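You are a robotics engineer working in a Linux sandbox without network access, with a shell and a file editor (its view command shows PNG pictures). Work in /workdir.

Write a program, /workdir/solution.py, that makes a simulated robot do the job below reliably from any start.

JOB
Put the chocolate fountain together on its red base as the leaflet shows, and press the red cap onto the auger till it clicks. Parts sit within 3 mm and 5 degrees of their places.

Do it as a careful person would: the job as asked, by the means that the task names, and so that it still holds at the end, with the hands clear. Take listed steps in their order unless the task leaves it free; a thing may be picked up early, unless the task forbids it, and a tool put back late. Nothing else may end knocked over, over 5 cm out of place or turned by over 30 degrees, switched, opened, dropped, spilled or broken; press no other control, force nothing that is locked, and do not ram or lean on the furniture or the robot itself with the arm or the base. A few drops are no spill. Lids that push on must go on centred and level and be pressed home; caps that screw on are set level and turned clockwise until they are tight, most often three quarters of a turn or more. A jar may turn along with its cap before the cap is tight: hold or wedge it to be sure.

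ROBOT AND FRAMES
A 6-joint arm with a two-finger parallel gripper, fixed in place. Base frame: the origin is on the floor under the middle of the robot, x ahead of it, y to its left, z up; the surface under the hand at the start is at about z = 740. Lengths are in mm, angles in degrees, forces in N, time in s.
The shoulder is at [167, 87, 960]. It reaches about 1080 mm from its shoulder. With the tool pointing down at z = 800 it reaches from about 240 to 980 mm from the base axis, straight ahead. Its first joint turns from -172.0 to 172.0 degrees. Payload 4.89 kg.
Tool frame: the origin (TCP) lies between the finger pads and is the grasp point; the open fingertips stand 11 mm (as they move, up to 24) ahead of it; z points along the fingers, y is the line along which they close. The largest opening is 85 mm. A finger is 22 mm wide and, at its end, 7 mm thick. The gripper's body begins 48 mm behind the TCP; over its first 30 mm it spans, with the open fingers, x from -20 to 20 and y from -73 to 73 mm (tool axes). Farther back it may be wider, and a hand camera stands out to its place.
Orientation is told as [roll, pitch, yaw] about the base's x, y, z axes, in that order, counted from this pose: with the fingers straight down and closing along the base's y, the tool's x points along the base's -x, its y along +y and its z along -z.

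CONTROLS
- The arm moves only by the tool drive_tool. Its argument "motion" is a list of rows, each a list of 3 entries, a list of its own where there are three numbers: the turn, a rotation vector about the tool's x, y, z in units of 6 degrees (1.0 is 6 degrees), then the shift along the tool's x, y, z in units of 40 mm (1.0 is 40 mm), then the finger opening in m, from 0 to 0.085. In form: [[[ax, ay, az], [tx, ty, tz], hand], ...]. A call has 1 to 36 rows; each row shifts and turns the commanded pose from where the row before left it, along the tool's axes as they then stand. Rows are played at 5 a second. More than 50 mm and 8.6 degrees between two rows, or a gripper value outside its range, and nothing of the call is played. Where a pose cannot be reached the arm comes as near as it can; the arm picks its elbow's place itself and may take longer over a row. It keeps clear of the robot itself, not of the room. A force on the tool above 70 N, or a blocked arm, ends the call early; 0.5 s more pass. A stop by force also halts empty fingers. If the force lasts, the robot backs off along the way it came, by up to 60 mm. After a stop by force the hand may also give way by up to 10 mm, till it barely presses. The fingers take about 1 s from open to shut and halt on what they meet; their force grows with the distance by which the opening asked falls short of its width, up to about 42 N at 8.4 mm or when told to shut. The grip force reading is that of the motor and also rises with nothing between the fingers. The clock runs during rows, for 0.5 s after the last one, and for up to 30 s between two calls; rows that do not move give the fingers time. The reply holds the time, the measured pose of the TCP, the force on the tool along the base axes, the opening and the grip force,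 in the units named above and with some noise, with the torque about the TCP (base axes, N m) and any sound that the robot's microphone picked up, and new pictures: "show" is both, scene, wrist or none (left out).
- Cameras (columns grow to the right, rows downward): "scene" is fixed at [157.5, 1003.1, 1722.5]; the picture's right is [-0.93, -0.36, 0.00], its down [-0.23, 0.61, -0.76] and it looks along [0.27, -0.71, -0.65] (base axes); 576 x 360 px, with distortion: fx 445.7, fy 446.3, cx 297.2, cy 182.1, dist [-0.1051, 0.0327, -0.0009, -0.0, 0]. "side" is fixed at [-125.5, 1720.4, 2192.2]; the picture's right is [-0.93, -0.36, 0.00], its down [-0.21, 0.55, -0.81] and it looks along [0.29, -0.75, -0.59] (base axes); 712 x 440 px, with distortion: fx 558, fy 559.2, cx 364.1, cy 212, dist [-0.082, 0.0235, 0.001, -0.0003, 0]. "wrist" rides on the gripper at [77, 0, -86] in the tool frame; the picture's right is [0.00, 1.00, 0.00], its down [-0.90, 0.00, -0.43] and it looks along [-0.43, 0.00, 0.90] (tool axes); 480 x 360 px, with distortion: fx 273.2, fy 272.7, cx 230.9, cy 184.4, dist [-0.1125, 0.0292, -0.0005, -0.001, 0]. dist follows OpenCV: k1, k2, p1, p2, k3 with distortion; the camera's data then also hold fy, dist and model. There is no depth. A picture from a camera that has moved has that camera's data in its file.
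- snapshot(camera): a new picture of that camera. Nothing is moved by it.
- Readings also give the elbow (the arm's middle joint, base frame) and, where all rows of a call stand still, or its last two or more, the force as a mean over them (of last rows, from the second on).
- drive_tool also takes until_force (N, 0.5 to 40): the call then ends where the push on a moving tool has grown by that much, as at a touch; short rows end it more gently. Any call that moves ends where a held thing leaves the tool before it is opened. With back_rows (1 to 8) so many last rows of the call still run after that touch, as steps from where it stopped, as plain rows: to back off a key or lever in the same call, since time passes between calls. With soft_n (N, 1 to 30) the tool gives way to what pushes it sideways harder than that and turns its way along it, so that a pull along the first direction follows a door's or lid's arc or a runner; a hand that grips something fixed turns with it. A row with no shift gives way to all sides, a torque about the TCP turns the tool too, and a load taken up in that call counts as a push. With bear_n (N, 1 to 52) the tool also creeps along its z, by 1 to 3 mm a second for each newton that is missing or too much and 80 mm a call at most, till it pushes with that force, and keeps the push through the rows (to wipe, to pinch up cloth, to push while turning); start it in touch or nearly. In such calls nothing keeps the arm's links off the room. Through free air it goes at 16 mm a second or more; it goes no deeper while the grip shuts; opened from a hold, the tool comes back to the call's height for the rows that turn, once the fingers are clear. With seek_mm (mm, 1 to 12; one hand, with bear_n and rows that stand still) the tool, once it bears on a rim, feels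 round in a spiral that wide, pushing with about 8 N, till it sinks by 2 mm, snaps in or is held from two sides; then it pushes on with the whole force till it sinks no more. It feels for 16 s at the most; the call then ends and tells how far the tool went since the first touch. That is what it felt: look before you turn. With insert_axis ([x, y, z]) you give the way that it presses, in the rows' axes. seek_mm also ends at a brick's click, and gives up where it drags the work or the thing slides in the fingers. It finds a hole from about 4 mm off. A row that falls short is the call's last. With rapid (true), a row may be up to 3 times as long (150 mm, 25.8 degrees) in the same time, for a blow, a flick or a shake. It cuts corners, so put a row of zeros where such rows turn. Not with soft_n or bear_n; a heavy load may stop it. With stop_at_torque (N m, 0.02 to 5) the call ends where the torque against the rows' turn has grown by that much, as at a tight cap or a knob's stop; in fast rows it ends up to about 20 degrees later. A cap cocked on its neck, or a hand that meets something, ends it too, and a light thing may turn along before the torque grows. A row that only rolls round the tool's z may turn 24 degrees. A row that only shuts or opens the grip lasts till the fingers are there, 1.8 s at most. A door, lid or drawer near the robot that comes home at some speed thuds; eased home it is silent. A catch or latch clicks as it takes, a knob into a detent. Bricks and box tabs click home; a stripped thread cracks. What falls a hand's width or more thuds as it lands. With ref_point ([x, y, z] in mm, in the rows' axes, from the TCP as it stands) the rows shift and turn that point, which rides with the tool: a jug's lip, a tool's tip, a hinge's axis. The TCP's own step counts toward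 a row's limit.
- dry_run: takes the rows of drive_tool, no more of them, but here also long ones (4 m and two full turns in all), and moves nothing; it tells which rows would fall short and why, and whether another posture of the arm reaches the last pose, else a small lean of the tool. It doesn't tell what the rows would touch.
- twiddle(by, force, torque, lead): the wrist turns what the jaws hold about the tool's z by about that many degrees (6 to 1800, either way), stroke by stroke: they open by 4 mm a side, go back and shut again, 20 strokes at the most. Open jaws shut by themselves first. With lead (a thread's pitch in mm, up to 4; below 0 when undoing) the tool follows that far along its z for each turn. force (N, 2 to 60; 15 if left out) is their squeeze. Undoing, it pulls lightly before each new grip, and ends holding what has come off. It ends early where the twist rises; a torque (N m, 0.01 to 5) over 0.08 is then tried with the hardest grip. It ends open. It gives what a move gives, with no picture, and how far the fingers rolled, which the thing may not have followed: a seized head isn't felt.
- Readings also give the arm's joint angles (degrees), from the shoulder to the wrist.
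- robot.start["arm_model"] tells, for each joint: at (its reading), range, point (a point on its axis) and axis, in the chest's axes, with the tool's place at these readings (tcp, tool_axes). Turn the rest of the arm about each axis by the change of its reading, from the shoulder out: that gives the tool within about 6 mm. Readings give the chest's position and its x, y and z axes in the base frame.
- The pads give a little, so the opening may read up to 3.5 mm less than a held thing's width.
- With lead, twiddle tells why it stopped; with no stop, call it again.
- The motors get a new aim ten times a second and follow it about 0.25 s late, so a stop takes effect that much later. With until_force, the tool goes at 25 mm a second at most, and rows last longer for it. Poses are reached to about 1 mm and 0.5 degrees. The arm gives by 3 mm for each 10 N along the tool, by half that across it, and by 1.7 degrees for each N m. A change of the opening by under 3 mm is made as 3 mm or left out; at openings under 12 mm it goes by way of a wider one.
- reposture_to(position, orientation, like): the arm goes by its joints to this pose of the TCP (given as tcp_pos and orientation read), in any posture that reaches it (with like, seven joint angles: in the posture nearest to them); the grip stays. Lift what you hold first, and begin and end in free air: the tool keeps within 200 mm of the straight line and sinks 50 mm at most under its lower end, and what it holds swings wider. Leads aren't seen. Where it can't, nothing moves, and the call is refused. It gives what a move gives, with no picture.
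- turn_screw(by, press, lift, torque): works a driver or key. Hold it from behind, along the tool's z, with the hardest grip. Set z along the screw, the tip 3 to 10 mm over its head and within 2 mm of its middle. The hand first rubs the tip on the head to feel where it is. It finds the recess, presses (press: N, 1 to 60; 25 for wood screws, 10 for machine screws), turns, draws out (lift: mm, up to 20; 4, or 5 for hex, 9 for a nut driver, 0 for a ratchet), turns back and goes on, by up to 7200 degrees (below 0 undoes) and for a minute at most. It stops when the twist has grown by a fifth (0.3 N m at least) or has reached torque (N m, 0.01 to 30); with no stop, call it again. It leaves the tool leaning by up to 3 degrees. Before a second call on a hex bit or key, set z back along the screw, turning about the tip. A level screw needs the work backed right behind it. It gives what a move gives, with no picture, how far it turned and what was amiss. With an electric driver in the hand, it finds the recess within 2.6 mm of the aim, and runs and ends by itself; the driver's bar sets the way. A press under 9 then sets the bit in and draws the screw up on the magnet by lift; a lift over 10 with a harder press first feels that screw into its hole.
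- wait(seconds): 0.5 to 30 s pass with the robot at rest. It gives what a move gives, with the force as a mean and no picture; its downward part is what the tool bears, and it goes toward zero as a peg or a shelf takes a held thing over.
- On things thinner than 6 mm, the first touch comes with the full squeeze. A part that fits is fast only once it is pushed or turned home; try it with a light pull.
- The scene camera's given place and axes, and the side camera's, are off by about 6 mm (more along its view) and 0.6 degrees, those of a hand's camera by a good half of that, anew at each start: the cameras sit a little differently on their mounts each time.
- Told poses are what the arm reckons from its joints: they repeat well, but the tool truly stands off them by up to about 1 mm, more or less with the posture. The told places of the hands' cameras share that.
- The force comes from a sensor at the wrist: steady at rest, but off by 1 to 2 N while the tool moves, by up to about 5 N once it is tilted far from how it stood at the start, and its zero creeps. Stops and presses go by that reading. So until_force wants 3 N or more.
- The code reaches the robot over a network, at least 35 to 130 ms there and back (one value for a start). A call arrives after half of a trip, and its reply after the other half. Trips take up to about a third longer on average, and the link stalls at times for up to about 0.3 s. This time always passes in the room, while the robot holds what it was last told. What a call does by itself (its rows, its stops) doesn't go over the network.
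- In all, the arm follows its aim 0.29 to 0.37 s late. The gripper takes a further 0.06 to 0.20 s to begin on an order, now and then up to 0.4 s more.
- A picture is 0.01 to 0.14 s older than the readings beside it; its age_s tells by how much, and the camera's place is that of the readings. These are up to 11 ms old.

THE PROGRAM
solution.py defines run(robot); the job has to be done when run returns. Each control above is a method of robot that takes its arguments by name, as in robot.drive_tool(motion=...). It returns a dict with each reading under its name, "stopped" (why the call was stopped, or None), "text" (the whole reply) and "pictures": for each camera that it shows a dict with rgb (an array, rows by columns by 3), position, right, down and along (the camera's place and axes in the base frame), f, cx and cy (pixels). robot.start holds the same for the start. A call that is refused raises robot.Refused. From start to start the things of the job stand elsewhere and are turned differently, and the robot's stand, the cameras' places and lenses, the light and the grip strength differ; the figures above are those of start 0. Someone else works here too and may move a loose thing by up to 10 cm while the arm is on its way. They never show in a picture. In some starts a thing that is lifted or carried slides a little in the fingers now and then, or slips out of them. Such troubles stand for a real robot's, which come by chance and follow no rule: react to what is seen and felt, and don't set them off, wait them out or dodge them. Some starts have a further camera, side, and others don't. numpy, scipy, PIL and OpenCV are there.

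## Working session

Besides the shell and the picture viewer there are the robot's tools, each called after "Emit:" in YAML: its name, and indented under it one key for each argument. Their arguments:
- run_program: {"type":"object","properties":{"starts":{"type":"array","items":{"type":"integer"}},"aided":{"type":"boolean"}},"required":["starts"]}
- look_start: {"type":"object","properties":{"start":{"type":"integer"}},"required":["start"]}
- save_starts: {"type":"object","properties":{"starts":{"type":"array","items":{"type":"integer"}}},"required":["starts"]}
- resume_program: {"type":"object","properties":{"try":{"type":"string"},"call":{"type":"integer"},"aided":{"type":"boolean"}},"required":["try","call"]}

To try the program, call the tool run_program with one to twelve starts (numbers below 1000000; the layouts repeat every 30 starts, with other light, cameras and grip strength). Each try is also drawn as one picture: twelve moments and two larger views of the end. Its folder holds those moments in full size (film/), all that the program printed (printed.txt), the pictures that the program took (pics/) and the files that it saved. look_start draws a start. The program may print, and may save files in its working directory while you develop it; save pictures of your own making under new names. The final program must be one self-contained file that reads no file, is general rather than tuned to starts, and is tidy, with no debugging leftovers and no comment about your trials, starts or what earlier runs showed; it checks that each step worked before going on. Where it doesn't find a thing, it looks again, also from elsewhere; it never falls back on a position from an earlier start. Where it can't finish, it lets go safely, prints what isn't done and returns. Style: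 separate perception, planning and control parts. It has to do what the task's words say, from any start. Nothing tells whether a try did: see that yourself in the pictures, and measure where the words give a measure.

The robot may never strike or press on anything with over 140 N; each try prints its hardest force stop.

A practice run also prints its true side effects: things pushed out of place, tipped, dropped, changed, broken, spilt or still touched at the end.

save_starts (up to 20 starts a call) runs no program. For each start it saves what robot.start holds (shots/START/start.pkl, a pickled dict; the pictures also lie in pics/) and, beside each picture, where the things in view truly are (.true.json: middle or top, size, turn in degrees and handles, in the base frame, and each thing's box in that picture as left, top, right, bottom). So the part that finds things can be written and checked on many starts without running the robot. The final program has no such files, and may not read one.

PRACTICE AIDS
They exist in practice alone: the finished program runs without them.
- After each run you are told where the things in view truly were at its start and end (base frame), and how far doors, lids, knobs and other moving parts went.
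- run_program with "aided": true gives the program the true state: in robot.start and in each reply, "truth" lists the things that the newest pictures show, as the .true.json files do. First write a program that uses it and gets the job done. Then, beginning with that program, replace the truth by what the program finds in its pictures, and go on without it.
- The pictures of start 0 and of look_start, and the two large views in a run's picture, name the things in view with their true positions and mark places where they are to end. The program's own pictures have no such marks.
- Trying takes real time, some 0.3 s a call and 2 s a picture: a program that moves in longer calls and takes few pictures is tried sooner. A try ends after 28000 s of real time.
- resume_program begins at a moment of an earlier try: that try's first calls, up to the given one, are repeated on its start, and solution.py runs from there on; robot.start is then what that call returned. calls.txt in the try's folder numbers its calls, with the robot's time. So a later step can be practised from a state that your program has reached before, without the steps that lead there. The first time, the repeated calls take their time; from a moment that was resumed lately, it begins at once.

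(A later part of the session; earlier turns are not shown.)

View /workdir/runs/013_start22/film.png

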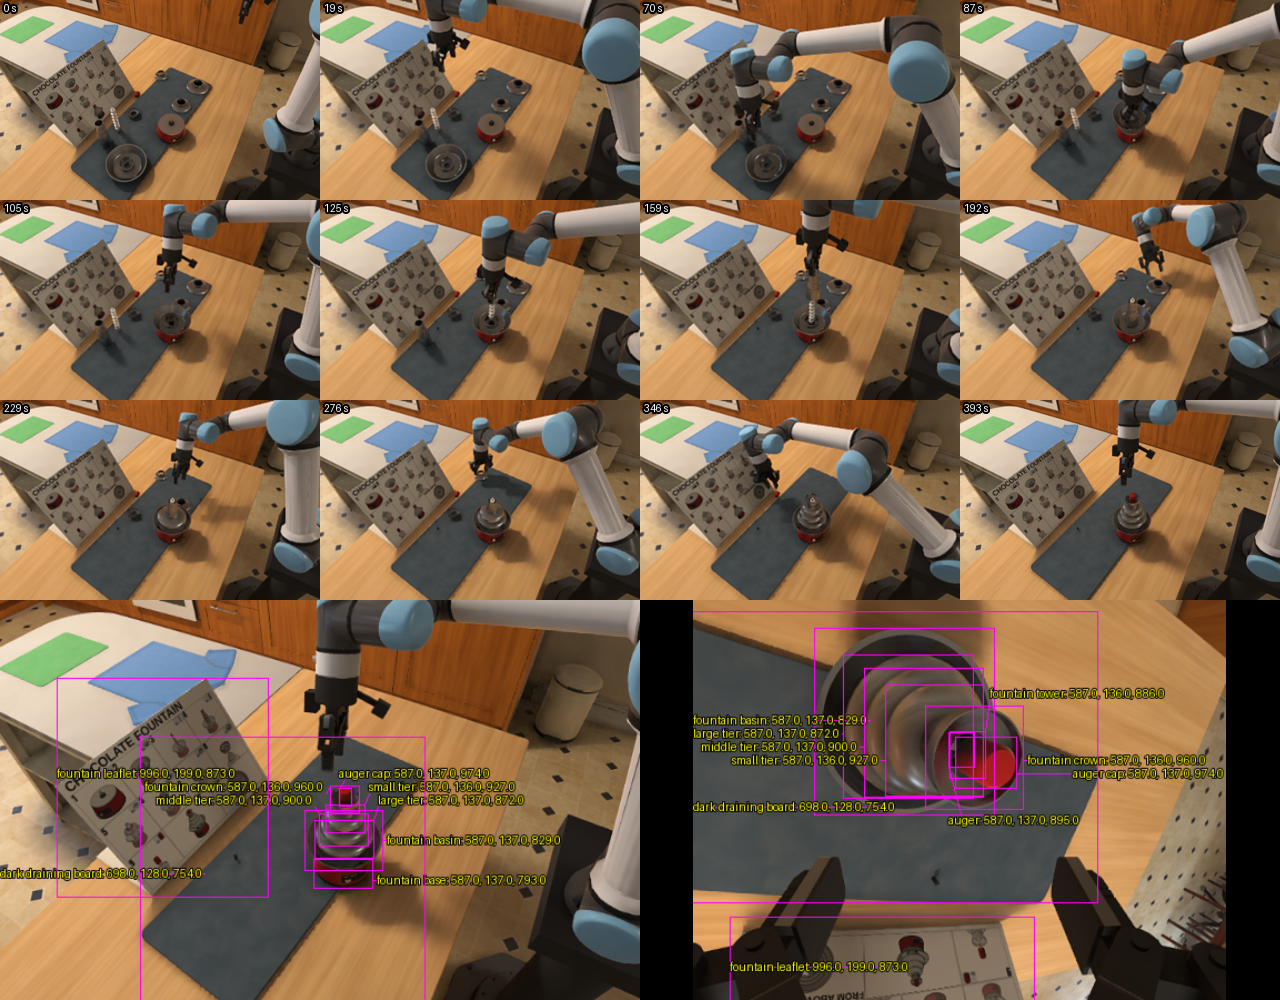

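```bash
cd /workdir; for s in 0 10 17; do echo == $s; grep -v '^   #' runs/013_start$s/log.txt | grep -v MOUNT | awk '/^Traceback/{exit} {print}' | cut -c1-150 | tail -28; done
```

```text
== 0
SETBACK the arm was stopped on its way
DROPPED at [511.68  81.93 997.56]
near search (array([379.24,  53.07, 752.13]), array([ 0.15,  0.05, -0.99]), np.float64(0.05448546196988056))
on top [511.69  82.01 873.37] 0.56
inspect large tier [511.47  81.97 872.95] [ 0.   -0.01  1.  ] [0.66 0.63] moved [-0.22 -0.04 -0.42]
  stack 0.55 [-0.27 -0.28  0.12]
misfit large tier [0.73 0.65 0.31]
inspect middle tier [539.28 -74.11 764.42] [-0.01 -0.01  1.  ] [0.6  0.66] moved [0.47 0.08 0.47]
pre-grasp 0.55 [ 0.01 -0.04  0.06] slant [ 0.42  0.   -0.91] 0.23
  slid/swung 0.51 0.77
load 0.77 [-2.43 -0.4   2.34] 2.84 used [-1.33  0.    2.84]
  stack 0.42 [-0.02  0.4  -0.16]
hover 1.32 [ 2.3  -1.13 -2.52] [-0.1  -0.25 -0.05]
gap 1.82
inspect middle tier [510.96  81.68 901.11] [-0. -0.  1.] [0.47 0.48] moved [ 0.06 -0.74  0.81]
  stack 0.55 [ 0.17  0.48 -0.06]
misfit middle tier [1.2  0.87 0.22]
inspect small tier [ 736.55 -321.13  761.25] [ 0.11 -0.1   0.99] [0.55 0.69] moved [0.2  0.01 0.11]
pre-grasp 0.64 [ 0.02 -0.07  0.05] slant [ 0.  0. -1.] 0.2
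SETBACK the arm was stopped on its way
DROPPED at [ 715.47 -283.75 1039.47]
near search (array([ 763.33, -328.93,  753.98]), array([ 0.03,  0.01, -1.  ]), np.float64(0.536610928015871))
inspect small tier [ 763.3  -328.73  754.59] [ 0.02  0.01 -1.  ] [0.63 0.58] moved [-0.03  0.21  0.61]
SETBACK the small tier is out of the fingers' reach
inspect small tier [ 763.32 -328.6   754.67] [ 0.02  0.01 -1.  ] [0.59 0.64] moved [0.01 0.13 0.09]
SETBACK the small tier is out of the fingers' reach
inspect small tier [ 763.39 -328.63  754.55] [ 0.02  0.01 -1.  ] [0.66 0.57] moved [ 0.07 -0.03 -0.12]
SETBACK the small tier is out of the fingers' reach
== 10
gap 0.13
inspect middle tier [525.09  61.64 900.77] [-0.   -0.01  1.  ] [0.3  0.31] moved [-0.02  0.27  1.03]
  stack 0.48 [-0.06  0.22  0.06]
misfit middle tier [0.06 0.97 0.35]
inspect small tier [ 760.3  -270.85  761.66] [0.18 0.01 0.98] [0.47 0.55] moved [ 0.42 -1.7   0.43]
pre-grasp 0.51 [ 0.05 -0.07  0.04] slant [ 0.  0. -1.] 0.21
  slid/swung 0.5 0.58
load 0.5 [-0.42 -0.26 -0.63] 0.03 used [0. 0. 0.]
  stack 0.51 [-0.24 -0.17  0.03]
hover 1.53 [0. 0. 0.] [-0. -0. -0.]
gap 0.16
inspect small tier [522.6   62.04 929.09] [-0.01 -0.03  1.  ] [0.24 0.19] moved [-2.47  0.46  1.8 ]
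near search (array([584.39, 200.49, 762.98]), array([ 0.1 , -0.06, -0.99]), np.float64(0.07712089814966008))
on top [525.69  61.61 927.88] 0.36
search small tier None
near search (array([538.94, -72.32, 757.59]), array([ 0.16,  0.08, -0.98]), np.float64(0.026588441214287634))
on top [526.06  61.42 927.7 ] 0.37
search small tier None
SETBACK the small tier is not to be found
near search (array([538.24, -62.44, 766.51]), array([ 0.12, -0.07, -0.99]), np.float64(0.016487641606497027))
on top [525.93  61.36 927.95] 0.39
inspect small tier [526.24  61.49 928.24] [-0.   -0.01  1.  ] [0.3  0.37] moved [0.31 0.14 0.3 ]
near search (array([584.74, 202.74, 763.16]), array([ 0.09, -0.06, -0.99]), np.float64(0.08375634955664311))
on top [525.9   61.76 928.21] 0.38
search small tier None
SETBACK the small tier is not to be found
near search (array([513.12, 172.02, 766.68]), array([ 0.14,  0.09, -0.99]), np.float64(0.027770725546907175))
on top [526.02  61.38 928.43] 0.36
== 17
gap -0.04
inspect basin [504.43 -13.49 829.25] [-0.01  0.    1.  ] [0.68 0.74] moved [ 0.32 -0.1  -0.29]
  stack 0.55 [ 0.28 -0.31  0.01]
misfit basin [ 0.22 -0.29  0.43]
inspect auger [699.95 125.27 825.85] [ 0. -0.  1.] [0.4  0.43] moved [0.62 0.28 0.06]
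pre-grasp 0.44 [-0.13 -0.14  0.14] slant [ 0.  0. -1.] 0.42
  slid/swung 0.57 0.61
load 0.57 [ 0.16  0.02 -0.17] 0.03 used [0. 0. 0.]
  stack 0.72 [-0.22  0.35  0.04]
hover 0.2 [ 0.  0. -0.] [0. 0. 0.]
gap 0.05
inspect auger [503.84 -13.24 895.96] [0.01 0.   1.  ] [0.46 0.46] moved [-0.56  0.47  0.42]
  stack 0.7 [-0.29  0.25 -0.05]
misfit auger [0.34 0.47 0.38]
inspect tower [699.88 205.02 820.43] [0.01 0.   1.  ] [0.43 0.44] moved [ 0.68  0.1  -0.73]
pre-grasp 0.43 [0.01 0.04 0.09] slant [ 0.  0. -1.] 0.2
SETBACK the arm was stopped on its way
DROPPED at [ 700.14  206.26 1090.51]
near search (array([759.58,  96.63, 764.79]), array([ 0.13,  0.99, -0.07]), np.float64(0.12901048287246544))
search tower (array([ 436.14, -126.99,  805.23]), array([-0.02, -0.18,  0.98]), 0.12)
near search (array([612.46,  -9.98, 777.94]), array([-0.18,  0.98,  0.13]), np.float64(0.08401776782999384))
search tower None
SETBACK the tower is not to be found
near search (array([611.78, -10.96, 781.15]), array([-0.17,  0.98,  0.08]), np.float64(0.09017002710798117))
search tower None
near search (array([611.68, -11.12, 781.09]), array([-0.16,  0.98,  0.08]), np.float64(0.09773669911062095))
search tower (array([ 436.34, -147.89,  804.45]), array([-0.02, -0.02,  1.  ]), 0.11)
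SETBACK the tower is not to be found
```

```bash
cd /workdir && ls && wc -l src/*.py dev/*.py
```

```text
build.sh
dev
mont.py
pics
runs
shots
solution.py
src
start0
tab.py
v
    90 src/00_geometry.py
   243 src/10_models.py
   258 src/20_perception.py
   186 src/25_scene.py
   256 src/30_planning.py
    72 src/40_control.py
   437 src/50_job.py
     8 dev/chk.py
    32 dev/debug.py
    14 dev/e1.py
    17 dev/e2.py
    30 dev/e3.py
    17 dev/e4.py
    19 dev/e5.py
    28 dev/e6.py
    30 dev/e7.py
    21 dev/heldset.py
    59 dev/kit.py
    55 dev/lib0.py
    69 dev/meas.py
     8 dev/plankit.py
    21 dev/rect.py
    22 dev/rm.py
     4 dev/sub.py
    48 dev/t_bundle.py
    17 dev/t_cal.py
    12 dev/t_held.py
    14 dev/t_plan.py
    12 dev/t_search.py
    13 dev/t_shape.py
  2112 total
```

```bash
cd /workdir && cat src/00_geometry.py src/10_models.py
```

```text
"""Assemble the chocolate fountain on its red base and press the cap onto the auger.

The file has five parts: geometry and models, perception, planning, control and the job.
Lengths are in mm, angles in degrees, forces in N.  A pose is a 4 x 4 matrix; a part's pose
has its origin in the middle of the part's underside and its z along the part's axis.
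"""
from copy import copy
from dataclasses import dataclass, replace
from functools import cached_property
from itertools import product

import cv2
import numpy as np
from scipy.spatial.transform import Rotation

# ======================================================================================
# Geometry
# ======================================================================================

X, Y, Z = np.eye(3)


def unit(v):
    return v / np.maximum(np.linalg.norm(v, axis=-1, keepdims=True), 1e-12)


def frame(axes=np.eye(3), origin=(0, 0, 0)):
    pose = np.eye(4)
    pose[:3, :3], pose[:3, 3] = axes, origin
    return pose


def shift(offset):
    return frame(origin=offset)


def turn(rotation_vector, about=(0, 0, 0)):
    """The rotation by a rotation vector (degrees) about a point."""
    axes = Rotation.from_rotvec(rotation_vector, degrees=True).as_matrix()
    return frame(axes, about - axes @ about)


def inverse(pose):
    return frame(pose[:3, :3].T, -pose[:3, :3].T @ pose[:3, 3])


def mapped(pose, points):
    return points @ pose[:3, :3].T + pose[:3, 3]


def origin_of(pose):
    return pose[:3, 3]


def axis_of(pose):
    return pose[:3, 2]


def rotation_of(pose):
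    return Rotation.from_matrix(pose[:3, :3]).as_rotvec(degrees=True)


def angle_between(a, b):
    return np.degrees(np.arctan2(np.linalg.norm(np.cross(a, b)), a @ b))


def heading(azimuth):
    return np.array([np.cos(np.radians(azimuth)), np.sin(np.radians(azimuth)), 0.0])


def azimuth_of(v):
    return np.degrees(np.arctan2(v[1], v[0]))


def leaning(azimuth, tilt):
    """The rotation that tips the z axis by tilt towards azimuth."""
    return turn(tilt * heading(azimuth + 90))


def aligned(pose, axis, origin=(0, 0, 0)):
    """The pose, turned the least so that its z lies along axis, and put at origin."""
    swing = unit(np.cross(axis_of(pose), axis)) * angle_between(axis_of(pose), axis)
    return frame((turn(swing) @ pose)[:3, :3], origin)


def lattice(reach, step):
    """Offsets on a regular grid that spans -reach to reach along each axis."""
    counts = np.round(np.asarray(reach) / step).astype(int)
    return np.stack(np.meshgrid(*(np.arange(-n, n + 1) * step for n in counts)), -1).reshape(-1, 3)


# ======================================================================================
# Models of the parts, the furniture and the hand
# ======================================================================================

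TABLE_Z = 740.0
BOARD_THICKNESS = 9.0
BOARD_Z = TABLE_Z + BOARD_THICKNESS

# How a corner of a profile shows in a picture: only as an outline, always, as the edge of a dark hole,
# as the edge of a bore that is dark while the part stands on the board, or not at all.
SMOOTH, CREASE, HOLE, BORE, UNSEEN = range(5)


class Solid:
    """A solid of revolution; its profile (radius, height, mark) runs anticlockwise."""

    def __init__(self, profile, tone="colour"):
        self.r, self.z, self.mark = np.array(profile, float).T
        self.tone = tone
        dr, dz = np.roll(self.r, -1) - self.r, np.roll(self.z, -1) - self.z
        self.length = np.hypot(dr, dz)
        self.tr, self.tz = dr / self.length, dz / self.length
        self.convex = np.roll(self.tr, 1) * self.tz - np.roll(self.tz, 1) * self.tr > 0
        self.radius, self.height = self.r.max(), self.z.max()
        self.middle = Z * self.height / 2

    @cached_property
    def plain(self):
        """The solid as it shows in the hand or on the fountain."""
        solid = copy(self)
        solid.mark = np.where(self.mark == BORE, UNSEEN, self.mark)
        return solid

    def rings(self, spacing):
        """Corner index and angle of evenly spaced points on the corners' circles."""
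        counts = np.where(self.r > 0, np.maximum(2 * np.pi * self.r / spacing, 10), 0).astype(int)
        corner = np.repeat(np.arange(len(counts)), counts)
        return corner, np.concatenate([np.arange(n) * 2 * np.pi / max(n, 1) for n in counts])

    def contour(self, eye, spacing):
        """Points where edges would show from eye, their tangents, and the way to their bright side."""
        distance, bearing = np.hypot(eye[0], eye[1]) + 1e-9, np.arctan2(eye[1], eye[0])
        corner, angle = self.rings(spacing)
        r, z, mark = self.r[corner], self.z[corner], self.mark[corner]
        before, after = (self.tz[side] * (distance * np.cos(angle - bearing) - r) - self.tr[side] * (eye[2] - z) > 0
                         for side in (corner - 1, corner))
        outline = (before != after) & self.convex[corner]
        keep = (mark != UNSEEN) & (outline | (mark != SMOOTH) & (before | after))
        out = np.stack([np.cos(angle), np.sin(angle), 0 * angle], -1)[keep]
        pieces = [(out * r[keep, None] + Z * z[keep, None], np.cross(Z, out), out * (mark[keep, None] >= HOLE))]
        for side in np.flatnonzero(self.tz > 0.1):
            cosine = (self.r[side] + self.tr[side] / self.tz[side] * (eye[2] - self.z[side])) / distance
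            if abs(cosine) < 1:
                count = max(int(self.length[side] / spacing), 1)
                run = (np.arange(count)[:, None] + 0.5) * self.length[side] / count
                for sign in (-1, 1):
                    out = heading(np.degrees(bearing + sign * np.arccos(cosine)))
                    tangent = out * self.tr[side] + Z * self.tz[side]
                    points = out * self.r[side] + Z * self.z[side] + run * tangent
                    pieces.append((points, tangent + 0 * points, 0 * points))
        return tuple(np.concatenate(column) for column in zip(*pieces))

    def hides(self, points, eye):
        """Which of the points lie behind the solid's surface as seen from eye."""
        ray = unit(eye - points)
        x, y, z, dx, dy, dz = np.hstack([points, ray]).T[:, :, None]
        level, slope = self.tz * self.r + self.tr * (z - self.z), self.tr * dz
        a = self.tz ** 2 * (dx * dx + dy * dy) - slope ** 2 + 1e-12
        b = self.tz ** 2 * (x * dx + y * dy) - level * slope
        c = self.tz ** 2 * (x * x + y * y) - level ** 2
        root = np.sqrt(np.maximum(b * b - a * c, 0))
        t = np.stack([(root - b) / a, (-root - b) / a])
        dr, dh = np.hypot(x + t * dx, y + t * dy) - self.r, z + t * dz - self.z
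        run, off = dr * self.tr + dh * self.tz, dr * self.tz - dh * self.tr
        return ((t > 0.7) & (run > 0) & (run < self.length) & (np.abs(off) < 0.02)).any(axis=(0, 2))

    def distance(self, points):
        """How far the points are from the surface."""
        dr, dz = np.hypot(points[:, :1], points[:, 1:2]) - self.r, points[:, 2:] - self.z
        run = np.clip(dr * self.tr + dz * self.tz, 0, self.length)
        return np.hypot(dr - run * self.tr, dz - run * self.tz).min(axis=1)

    @cached_property
    def skin(self):
        """Points some 5 mm apart all over the surface."""
        circles = []
        for r, z, tr, tz, length in zip(self.r, self.z, self.tr, self.tz, self.length):
            for run in np.arange(0, length, 5.0):
                angle = np.linspace(0, 2 * np.pi, int(1.3 * (r + run * tr)) + 1, endpoint=False)
                circles.append(np.stack([(r + run * tr) * np.cos(angle), (r + run * tr) * np.sin(angle),
                                         0 * angle + z + run * tz], -1))
        return np.concatenate(circles)


class Screw(Solid):
    """A solid of revolution with a right-handed flight wound round it."""

    def __init__(self, profile, radius, pitch, start, end):
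        super().__init__(profile)
        self.radius, self.pitch, self.start, self.end = radius, pitch, start, end

    def flight(self, spacing):
        turns = (self.end - self.start) / self.pitch
        angle = np.arange(0, 2 * np.pi * turns, spacing / self.radius)
        out = np.stack([np.cos(angle), np.sin(angle), 0 * angle], -1)
        rise = self.pitch / (2 * np.pi)
        return out * self.radius + Z * (self.start + rise * angle[:, None]), unit(np.cross(Z, out) * self.radius + Z * rise)

    def contour(self, eye, spacing):
        points, tangents = self.flight(spacing)
        return tuple(np.concatenate(pair) for pair in zip(super().contour(eye, spacing), (points, tangents, 0 * points)))

    def hides(self, points, eye):
        ray = unit(eye - points)
        a = (ray[:, :2] ** 2).sum(1) + 1e-9
        b = (points * ray)[:, :2].sum(1)
        root = np.sqrt(np.maximum(b * b - a * ((points[:, :2] ** 2).sum(1) - self.radius ** 2), 0))
        enter, leave = np.maximum((-b - root) / a, 1.0), (root - b) / a
        chord = points[:, None] + np.linspace(enter, leave, 12).T[:, :, None] * ray[:, None]
        wound = np.unwrap(np.arctan2(chord[..., 1], chord[..., 0])) / (2 * np.pi)
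        lap = np.floor((chord[..., 2] - self.start) / self.pitch - wound)
        among = (chord[:, 1:, 2] > self.start) & (chord[:, 1:, 2] < self.end)
        return super().hides(points, eye) | (leave > enter) & ((np.diff(lap) != 0) & among).any(1)

    def distance(self, points):
        beside = np.hypot(points[:, 0], points[:, 1]) - self.radius
        beyond = np.maximum(self.start - points[:, 2], points[:, 2] - self.end)
        return np.minimum(super().distance(points), np.hypot(np.maximum(beside, 0), np.maximum(beyond, 0)))

    @cached_property
    def skin(self):
        return np.concatenate([super().skin, self.flight(4.0)[0]])


class Panel:
    """A flat rectangle, given by its middle and two half sides, that is greyer than the wood."""

    tone = "wood"

    def __init__(self, middle, half_a, half_b):
        self.middle, self.halves = np.array(middle, float), np.array([half_a, half_b], float)
        self.radius = np.linalg.norm(self.halves.sum(0))

    def contour(self, eye, spacing):
        pieces = []
        for (across, along), sign in product((self.halves, self.halves[::-1]), (-1, 1)):
            run = np.linspace(-0.93, 0.93, int(2 * np.linalg.norm(along) / spacing) + 2)[:, None]
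            points = self.middle + sign * across + run * along
            pieces.append((points, unit(along) + 0 * points, sign * unit(across) + 0 * points))
        return tuple(np.concatenate(column) for column in zip(*pieces))

    def hides(self, points, eye):
        normal = np.cross(*self.halves)
        share = (self.middle - points) @ normal / ((eye - points) @ normal)
        hit = points + share[:, None] * (eye - points) - self.middle
        return (share > 0.01) & (share < 1) & (np.abs(hit @ np.linalg.pinv(self.halves)) < 1).all(1)

    @cached_property
    def skin(self):
        runs = (np.linspace(-1, 1, int(np.linalg.norm(half) / 4)) for half in self.halves)
        return self.middle + np.stack(np.meshgrid(*runs), -1).reshape(-1, 2) @ self.halves


def tier_shape(bore, radius):
    collar, span = bore + 3, radius - bore - 3
    return Solid([(bore + 0.1, 15.3, CREASE), (radius - 3, 0, UNSEEN), (radius, 0, CREASE),
                  (radius - 0.04 * span, 4.8, SMOOTH), (radius - 0.17 * span, 9.2, SMOOTH),
                  (radius - 0.55 * span, 13.5, SMOOTH), (collar, 16.4, CREASE), (collar, 29, SMOOTH),
                  (collar - 0.9, 30, CREASE), (bore - 0.2, 30, BORE)])


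BASE_SHAPE = Solid([(0, 0, UNSEEN), (63, 0, UNSEEN), (64.3, 11, SMOOTH), (62, 28.3, SMOOTH), (57, 58, SMOOTH),
                    (55.6, 58.1, CREASE), (56, 61, CREASE), (11.7, 62, HOLE), (11.8, 66.3, SMOOTH),
                    (8.7, 70, SMOOTH), (4, 70, SMOOTH), (4, 84.2, SMOOTH), (2, 88, SMOOTH), (0, 88, UNSEEN)])
BASIN_SHAPE = Solid([(12.3, 0, UNSEEN), (60, 0, SMOOTH), (80, 35, SMOOTH), (81, 36, CREASE), (75.7, 36, CREASE),
                     (58, 3, UNSEEN), (29.3, 3, SMOOTH), (29.3, 26.4, CREASE), (27.3, 26.4, HOLE),
                     (26, 20, UNSEEN), (26, 3, UNSEEN), (12.3, 3, CREASE)])
AUGER_SHAPE = Screw([(0, 0, UNSEEN), (7.7, 0, SMOOTH), (8, 21, SMOOTH), (5, 26, SMOOTH), (5, 132, SMOOTH),
                     (9, 137, SMOOTH), (9, 141, CREASE), (3.9, 141, CREASE), (3.9, 150.2, SMOOTH),
                     (2.6, 152, CREASE), (0, 152, UNSEEN)], radius=12, pitch=20, start=10, end=130)
TOWER_SHAPE = Solid([(23, 0, UNSEEN), (25.4, 0, SMOOTH), (25.4, 58, CREASE), (22.4, 58, UNSEEN),
                     (22.4, 85, SMOOTH), (21.6, 86, CREASE), (19.4, 86, UNSEEN), (19.4, 113, SMOOTH),
                     (18.6, 114, CREASE), (16.4, 114, UNSEEN), (16.4, 141, SMOOTH), (15.8, 142, CREASE),
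                     (14.2, 142, HOLE), (14.2, 50, UNSEEN)])
CROWN_SHAPE = Solid([(17, 0, UNSEEN), (20, 0, SMOOTH), (20, 8, UNSEEN), (25.4, 16.2, SMOOTH), (27.1, 22, CREASE),
                     (25.7, 22, CREASE), (23.5, 16, UNSEEN), (13, 10, CREASE), (13, 8, UNSEEN), (17, 8, UNSEEN)])
CAP_SHAPE = Solid([(5.5, 0, CREASE), (11, 0, CREASE), (11, 24.8, SMOOTH), (8.4, 28, CREASE), (0, 28, UNSEEN),
                   (0, 14, UNSEEN), (4.3, 14, UNSEEN), (4.3, 1.5, UNSEEN)])
BOARD = Panel((0, 0, BOARD_THICKNESS / 2), (140, 0, 0), (0, 380, 0))
LEAFLET = Panel((76, 0, 133), (76, 0, 131), (0, 210, 0))


@dataclass(frozen=True, eq=False)
class Part:
    """A part of the fountain; heights are along its axis."""

    name: str
    shape: Solid
    seat: float      # height of its place over the underside of the base
    entry: float     # how far over its place it comes clear of the parts below
    guided: float    # how far over its place it can't catch on anything any more
    holds: tuple     # where it may be gripped: the height that the fingers reach down to, and the diameter


BASE = Part("base", BASE_SHAPE, 0, 0, 0, ((72, 8),))
BASIN = Part("basin", BASIN_SHAPE, 62, 26, 5.5, ((8, 58.4),))
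AUGER = Part("auger", AUGER_SHAPE, 70, 19, 12, ((112, 24), (85, 24)))
TOWER = Part("tower", TOWER_SHAPE, 66, 156, 15, ((118, 32.8), (90, 38.8)))
LARGE_TIER = Part("large tier", tier_shape(23, 60.3), 108, 114, 20, ((19, 52),))
MIDDLE_TIER = Part("middle tier", tier_shape(20, 49.3), 136, 86, 20, ((19, 46),))
SMALL_TIER = Part("small tier", tier_shape(17, 38.3), 163.5, 59, 20, ((19, 40),))
CROWN = Part("crown", CROWN_SHAPE, 200, 22, 5.5, ((10, 54),))
CAP = Part("cap", CAP_SHAPE, 212, 11, 6, ((9, 22), (12.5, 22)))
ORDER = (BASE, BASIN, AUGER, TOWER, LARGE_TIER, MIDDLE_TIER, SMALL_TIER, CROWN, CAP)

FULL_OPENING = 85.0
FINGER_HALF_WIDTH = 11.0
TOOL_DOWN = turn(180 * Y)


def fingertip(opening):
    """How far the fingertips stand ahead of the TCP; the fingers swing on parallel links."""
    return np.sqrt(57.5 ** 2 - (opening / 2 - 5.5) ** 2) - 33


def finger_boxes(opening):
    """Boxes (low corner, high corner) in the tool frame that enclose both fingers."""
    inner, tip = opening / 2, fingertip(opening)
    boxes = np.array([[(-11, inner, tip - 38), (11, inner + 7.5, tip)],
                      [(-9, inner + 5, tip - 40), (9, inner + 14, tip - 14)],
                      [(-19, inner + 1, tip - 60), (19, inner + 22, tip - 36)],
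                      [(-20, inner / 2 + 6, -80), (20, inner + 32, tip - 52)]])
    return np.concatenate([boxes, np.sort(boxes * (1, -1, 1), axis=1)])


HAND_BOXES = np.array([[(-20, -38, -80), (20, 38, -48)],       # palm
                       [(-40, -40, -200), (40, 40, -78)],      # body and flange
                       [(-58, -22, -135), (-30, 22, -85)],     # connector
                       [(30, -12, -135), (80, 12, -95)],       # camera bracket
                       [(58, -20, -122), (104, 20, -76)]])     # camera

HOUSING_RADIUS = 62.0                                          # of the wrist joints
```

```bash
cd /workdir && cat src/20_perception.py
```

```text
# ======================================================================================
# Perception: models are laid over the edges in the hand camera's pictures
# ======================================================================================

SIGNED_BONUS = 2.0    # an edge whose bright side is known counts that much more
NEAR = 190.0          # closer than this, a model's own errors outgrow a pixel


@dataclass(frozen=True, eq=False)
class Body:
    """A shape at a pose, with the share of its contour that the pictures bear out."""

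    shape: object
    pose: np.ndarray
    support: float = 0.0

    def moved(self, motion):
        return replace(self, pose=motion @ self.pose)

    def point(self, height):
        """The point of its axis at that height."""
        return mapped(self.pose, Z * height)

    @property
    def middle(self):
        return mapped(self.pose, self.shape.middle)

    @property
    def axis(self):
        return axis_of(self.pose)

    @cached_property
    def skin(self):
        return mapped(self.pose, self.shape.skin)

    @cached_property
    def extent(self):
        """The radius of a ball about its middle that holds it."""
        return np.linalg.norm(self.skin - self.middle, axis=1).max()

    def hides(self, points, eye):
        back = inverse(self.pose)
        return self.shape.hides(mapped(back, points), mapped(back, eye))


class Mount:
    """Where the hand camera sits in the tool frame; calibration corrects it."""

    def __init__(self, pose):
        self.pose = pose


class Layer:
    """One rendering of a picture, and maps of the edges in it."""

    def __init__(self, image):
        self.image = cv2.GaussianBlur(image, (0, 0), 0.6)
        self.maps = {}

    @cached_property
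    def edges(self):
        """Thin edges as unit vectors: their doubled angle, and the way to their bright side."""
        smooth = cv2.GaussianBlur(self.image, (0, 0), 0.6)
        gx, gy = (cv2.Sobel(smooth, cv2.CV_32F, *order, scale=1 / 8) for order in ((1, 0), (0, 1)))
        doubled = ((gx + 1j * gy) ** 2).mean(2)
        strength, across = np.sqrt(np.abs(doubled)), np.exp(0.5j * np.angle(doubled)).astype(np.complex64)
        rows, columns = np.indices(strength.shape, np.float32)
        ahead, behind = (cv2.remap(strength, columns + s * across.real, rows + s * across.imag, cv2.INTER_LINEAR)
                         for s in (1, -1))
        weight = (strength >= ahead) * (strength >= behind) * strength ** 2 / (strength ** 2 + 3.0 ** 2)
        bright = across * np.sign(gx.mean(2) * across.real + gy.mean(2) * across.imag)
        return np.dstack([(across ** 2).real, (across ** 2).imag, bright.real, bright.imag]) * weight[..., None]

    def spread(self, blur):
        """The edge map, widened so that near misses count too."""
        if blur not in self.maps:
            pairs = (cv2.GaussianBlur(self.edges, (0, 0), blur) * 2.5 * blur).reshape(*self.image.shape[:2], 2, 2)
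            pairs /= np.maximum(np.linalg.norm(pairs, axis=-1, keepdims=True), 1)
            self.maps[blur] = pairs.reshape(-1, 4)
        return self.maps[blur]

    def nearest_edge(self, pixels, normals, signed, reach):
        """For each pixel: how far along its normal the likeliest edge lies, and how clear that is."""
        offsets = np.arange(-reach - 1, reach + 1.01, 0.5)
        sideways = normals[:, None, ::-1] * (1, -1)
        line = pixels[:, None] + offsets[:, None] * normals[:, None]
        left, middle, right = (cv2.remap(self.image, (line + s * sideways).astype(np.float32), None, cv2.INTER_CUBIC)
                               for s in (-1.2, 0, 1.2))
        profile = (left + middle + right) / 3
        across, along = profile[:, 2:] - profile[:, :-2], (right - left)[:, 1:-1] / 2.4
        slope = np.sqrt((across ** 2).mean(2))
        slope[signed[:, None] & (across.mean(2) < 0)] = 0
        a, b, c = slope[:, :-2], slope[:, 1:-1], slope[:, 2:]
        parallel = (along[:, 1:-1] ** 2).mean(2) < 0.25 * b ** 2
        clarity = (b > a) * (b >= c) * parallel * b ** 2 / (b ** 2 + 4.0 ** 2)
        place = offsets[2:-2] + 0.25 * np.clip((a - c) / np.minimum(a - 2 * b + c, -1e-6), -1, 1)
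        best = np.arange(len(pixels)), np.argmax(clarity * np.exp(-(place / reach) ** 2), axis=1)
        return place[best], clarity[best]


class View:
    """A picture of the hand camera, and how the hand stood for it."""

    def __init__(self, picture, tool, opening, mount):
        self.rgb = np.asarray(picture["rgb"], np.float32)
        self.focal = np.array([picture["f"], picture.get("fy", picture["f"])])
        self.centre = np.array([picture["cx"], picture["cy"]])
        self.distortion = [float(k) for k in picture.get("dist", np.zeros(5))]
        self.tool, self.opening, self.mount = tool, opening, mount
        self.layers = {}

    @property
    def camera(self):
        return self.tool @ self.mount.pose

    def seen_from(self, tool):
        """The same picture in a world where the tool stood at that pose."""
        view = copy(self)
        view.tool = tool
        return view

    def layer(self, tone):
        if tone not in self.layers:
            red, green, blue = cv2.split(self.rgb)
            channels = {"colour": self.rgb,
                        "wood": np.dstack([150 * (red - blue) / (red + blue + 20)] * 3),
                        "red": np.dstack([150 * np.maximum((red - green) / (red + green + 20) - 0.25, 0)] * 3)}
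            self.layers[tone] = Layer(channels[tone])
        return self.layers[tone]

    def lens(self, local):
        """Pixels of points that are given in the camera's frame."""
        depth = np.maximum(local[..., 2], 1.0)
        x, y = np.clip(local[..., 0] / depth, -1.5, 1.5), np.clip(local[..., 1] / depth, -1.5, 1.5)
        k1, k2, p1, p2, k3 = self.distortion
        rr = x * x + y * y
        gain = 1 + rr * (k1 + rr * (k2 + rr * k3))
        bent = np.stack([x * gain + 2 * p1 * x * y + p2 * (rr + 2 * x * x),
                         y * gain + 2 * p2 * x * y + p1 * (rr + 2 * y * y)], -1)
        return bent * self.focal.astype(bent.dtype) + self.centre.astype(bent.dtype)

    def project(self, points):
        return self.lens(mapped(inverse(self.camera), points))

    def in_frame(self, pixels):
        rows, columns = self.rgb.shape[:2]
        return (pixels[..., 0] > 3) & (pixels[..., 0] < columns - 4) & (pixels[..., 1] > 3) & (pixels[..., 1] < rows - 4)

    def behind_fingers(self, points):
        eye = origin_of(self.mount.pose)
        rays = (mapped(inverse(self.tool), points) - eye)[:, None, None] + 1e-9
        shares = (finger_boxes(self.opening) + [[-0.7], [0.7]] - eye) / rays
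        return (shares.min(2).max(2) < np.minimum(shares.max(2).min(2), 1)).any(1)

    @cached_property
    def unobstructed(self):
        """The pixels that the fingers leave free, as a flat mask."""
        mask = np.ones(self.rgb.shape[:2], np.uint8)
        for box in finger_boxes(self.opening):
            corners = self.lens(mapped(inverse(self.mount.pose), np.array(list(product(*box.T)))))
            cv2.fillConvexPoly(mask, cv2.convexHull(np.round(corners).astype(np.int32)), 0)
        return cv2.erode(mask, np.ones((5, 5), np.uint8)).ravel().astype(bool)

    def trace(self, body, spacing, others=(), cropped=True):
        """The body's visible contour, every few pixels: points, pixels, normals, and which normals are signed."""
        eye = origin_of(self.camera)
        pitch = spacing * np.linalg.norm(body.middle - eye) / self.focal[0]
        points, tangents, bright = body.shape.contour(mapped(inverse(body.pose), eye), pitch)
        points, tangents, bright = mapped(body.pose, points), tangents @ body.pose[:3, :3].T, bright @ body.pose[:3, :3].T
        pixels = self.project(points)
        keep = self.in_frame(pixels) & ~self.behind_fingers(points) if cropped else np.ones(len(points), bool)
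        for blocker in (body, *others):
            keep[keep] = ~blocker.hides(points[keep], eye)
        points, pixels, tangents, bright = points[keep], pixels[keep], tangents[keep], bright[keep]
        normals = unit(self.project(points + 0.1 * tangents) - pixels)[:, ::-1] * (1, -1)
        side = np.sign(((self.project(points + 0.1 * bright) - pixels) * normals).sum(1))
        signed = bright.any(axis=1)
        return points, pixels, normals * np.where(signed, side, 1)[:, None], signed


def match(body, views, offsets, blur, tone=None, spacing=5.0, others=(), held=False):
    """How well the body's contour lies on edges when it is shifted by each of the offsets."""
    total, count = np.zeros(len(offsets)), np.zeros(len(offsets))
    for view in views:
        pixel = view.project(body.middle + offsets)
        if np.abs((pixel - view.centre) / view.centre).max(1).min() > 1.6:
            continue
        points, _, normals, signed = view.trace(body, spacing, others, cropped=held)
        nx, ny = normals.T
        pattern = np.stack([(nx * nx - ny * ny) * ~signed, 2 * nx * ny * ~signed, nx * signed, ny * signed], -1)
        weight = 1 + SIGNED_BONUS * signed
        to_camera = inverse(view.camera)
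        pixels = view.lens(mapped(to_camera, points).astype(np.float32)
                           + (offsets @ to_camera[:3, :3].T).astype(np.float32)[:, None])
        seen = view.in_frame(pixels)
        whole = (pixels + 0.5).astype(np.int32)
        index = (whole[..., 1] * view.rgb.shape[1] + whole[..., 0]) * seen
        if not held:
            seen &= view.unobstructed[index]
        edges = view.layer(tone or body.shape.tone).spread(blur).take(index, axis=0)
        total += (np.einsum("npk,pk->np", edges, pattern.astype(np.float32)) * seen) @ weight
        count += seen @ weight
    return total / (count + 100 / spacing)


def best_matches(guesses, views, offsets, blur, keep=1, **options):
    """The guesses that match best, each shifted by its best offset."""
    scored = []
    for guess in guesses:
        scores = match(guess, views, offsets, blur, **options)
        scored.append(replace(guess.moved(shift(offsets[scores.argmax()])), support=scores.max()))
    return sorted(scored, key=lambda body: -body.support)[:keep]


def edge_equations(body, view, others, reach, pivot):
    """How far the contour is off its edges, how sure and how telling each edge is, and how the contour
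    moves with the body (shift, then turn about pivot) and with the camera on its mount."""
    points, pixels, normals, signed = view.trace(body, 2.5, others)
    if not len(points):
        return np.zeros(0), np.zeros(0), np.zeros(0), np.zeros((0, 12))
    to_camera = inverse(view.camera)
    local = mapped(to_camera, points)
    slack = max(NEAR / np.median(local[:, 2]), 1)
    misses, clarity = view.layer(body.shape.tone).nearest_edge(pixels, normals, signed, round(2 * reach * slack) / 2)
    local_rate = np.stack([((view.lens(local + 0.01 * step) - pixels) * normals).sum(1) * 100 for step in (X, Y, Z)], -1)
    rate = local_rate @ to_camera[:3, :3]
    rates = np.hstack([rate, np.radians(np.cross(points - pivot, rate)),
                       -local_rate, -np.radians(np.cross(local, local_rate))])
    return misses / slack, clarity, 1 + SIGNED_BONUS * signed, rates / slack


def fit(bodies, views, others=(), reaches=(3, 3, 2, 2, 1.5, 1.5, 1.5), give=(5.0, 10.0), calibrate=False):
    """Move the bodies as one until their contours lie on the edges in the views.

    give tells how far (mm, degrees) the bodies may well be off, as two numbers or as six.
    With calibrate the camera's mount is corrected too.
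    """
    size = 12 if calibrate else 6
    stiffness = np.r_[np.repeat(give, 6 // len(give)), [3.0] * 3, [0.5] * 3][:size] ** -2.0
    gone, support = np.zeros(size), 0.0
    for reach in reaches:
        pivot = np.mean([body.middle for body in bodies], axis=0)
        misses, clarity, worth, rates = map(np.concatenate, zip(*(
            edge_equations(body, view, [*others, *(b for b in bodies if b is not body)], reach, pivot)
            for body in bodies for view in views)))
        rates, step = rates[:, :size], np.zeros(size)
        for _ in range(3):
            weights = worth * clarity / (1 + ((misses - rates @ step) / (0.3 * reach)) ** 2) ** 2
            step = np.linalg.solve(rates.T @ (weights[:, None] * rates) + np.diag(stiffness),
                                   rates.T @ (weights * misses) - stiffness * gone)
        gone += step
        support = (clarity * np.exp(-((misses - rates @ step) / 0.7) ** 2)) @ worth / (worth.sum() + 20)
        bodies = [body.moved(shift(step[:3]) @ turn(step[3:6], pivot)) for body in bodies]
        if calibrate:
            views[0].mount.pose = views[0].mount.pose @ shift(step[6:9]) @ turn(step[9:])
    return [replace(body, support=support) for body in bodies]
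```

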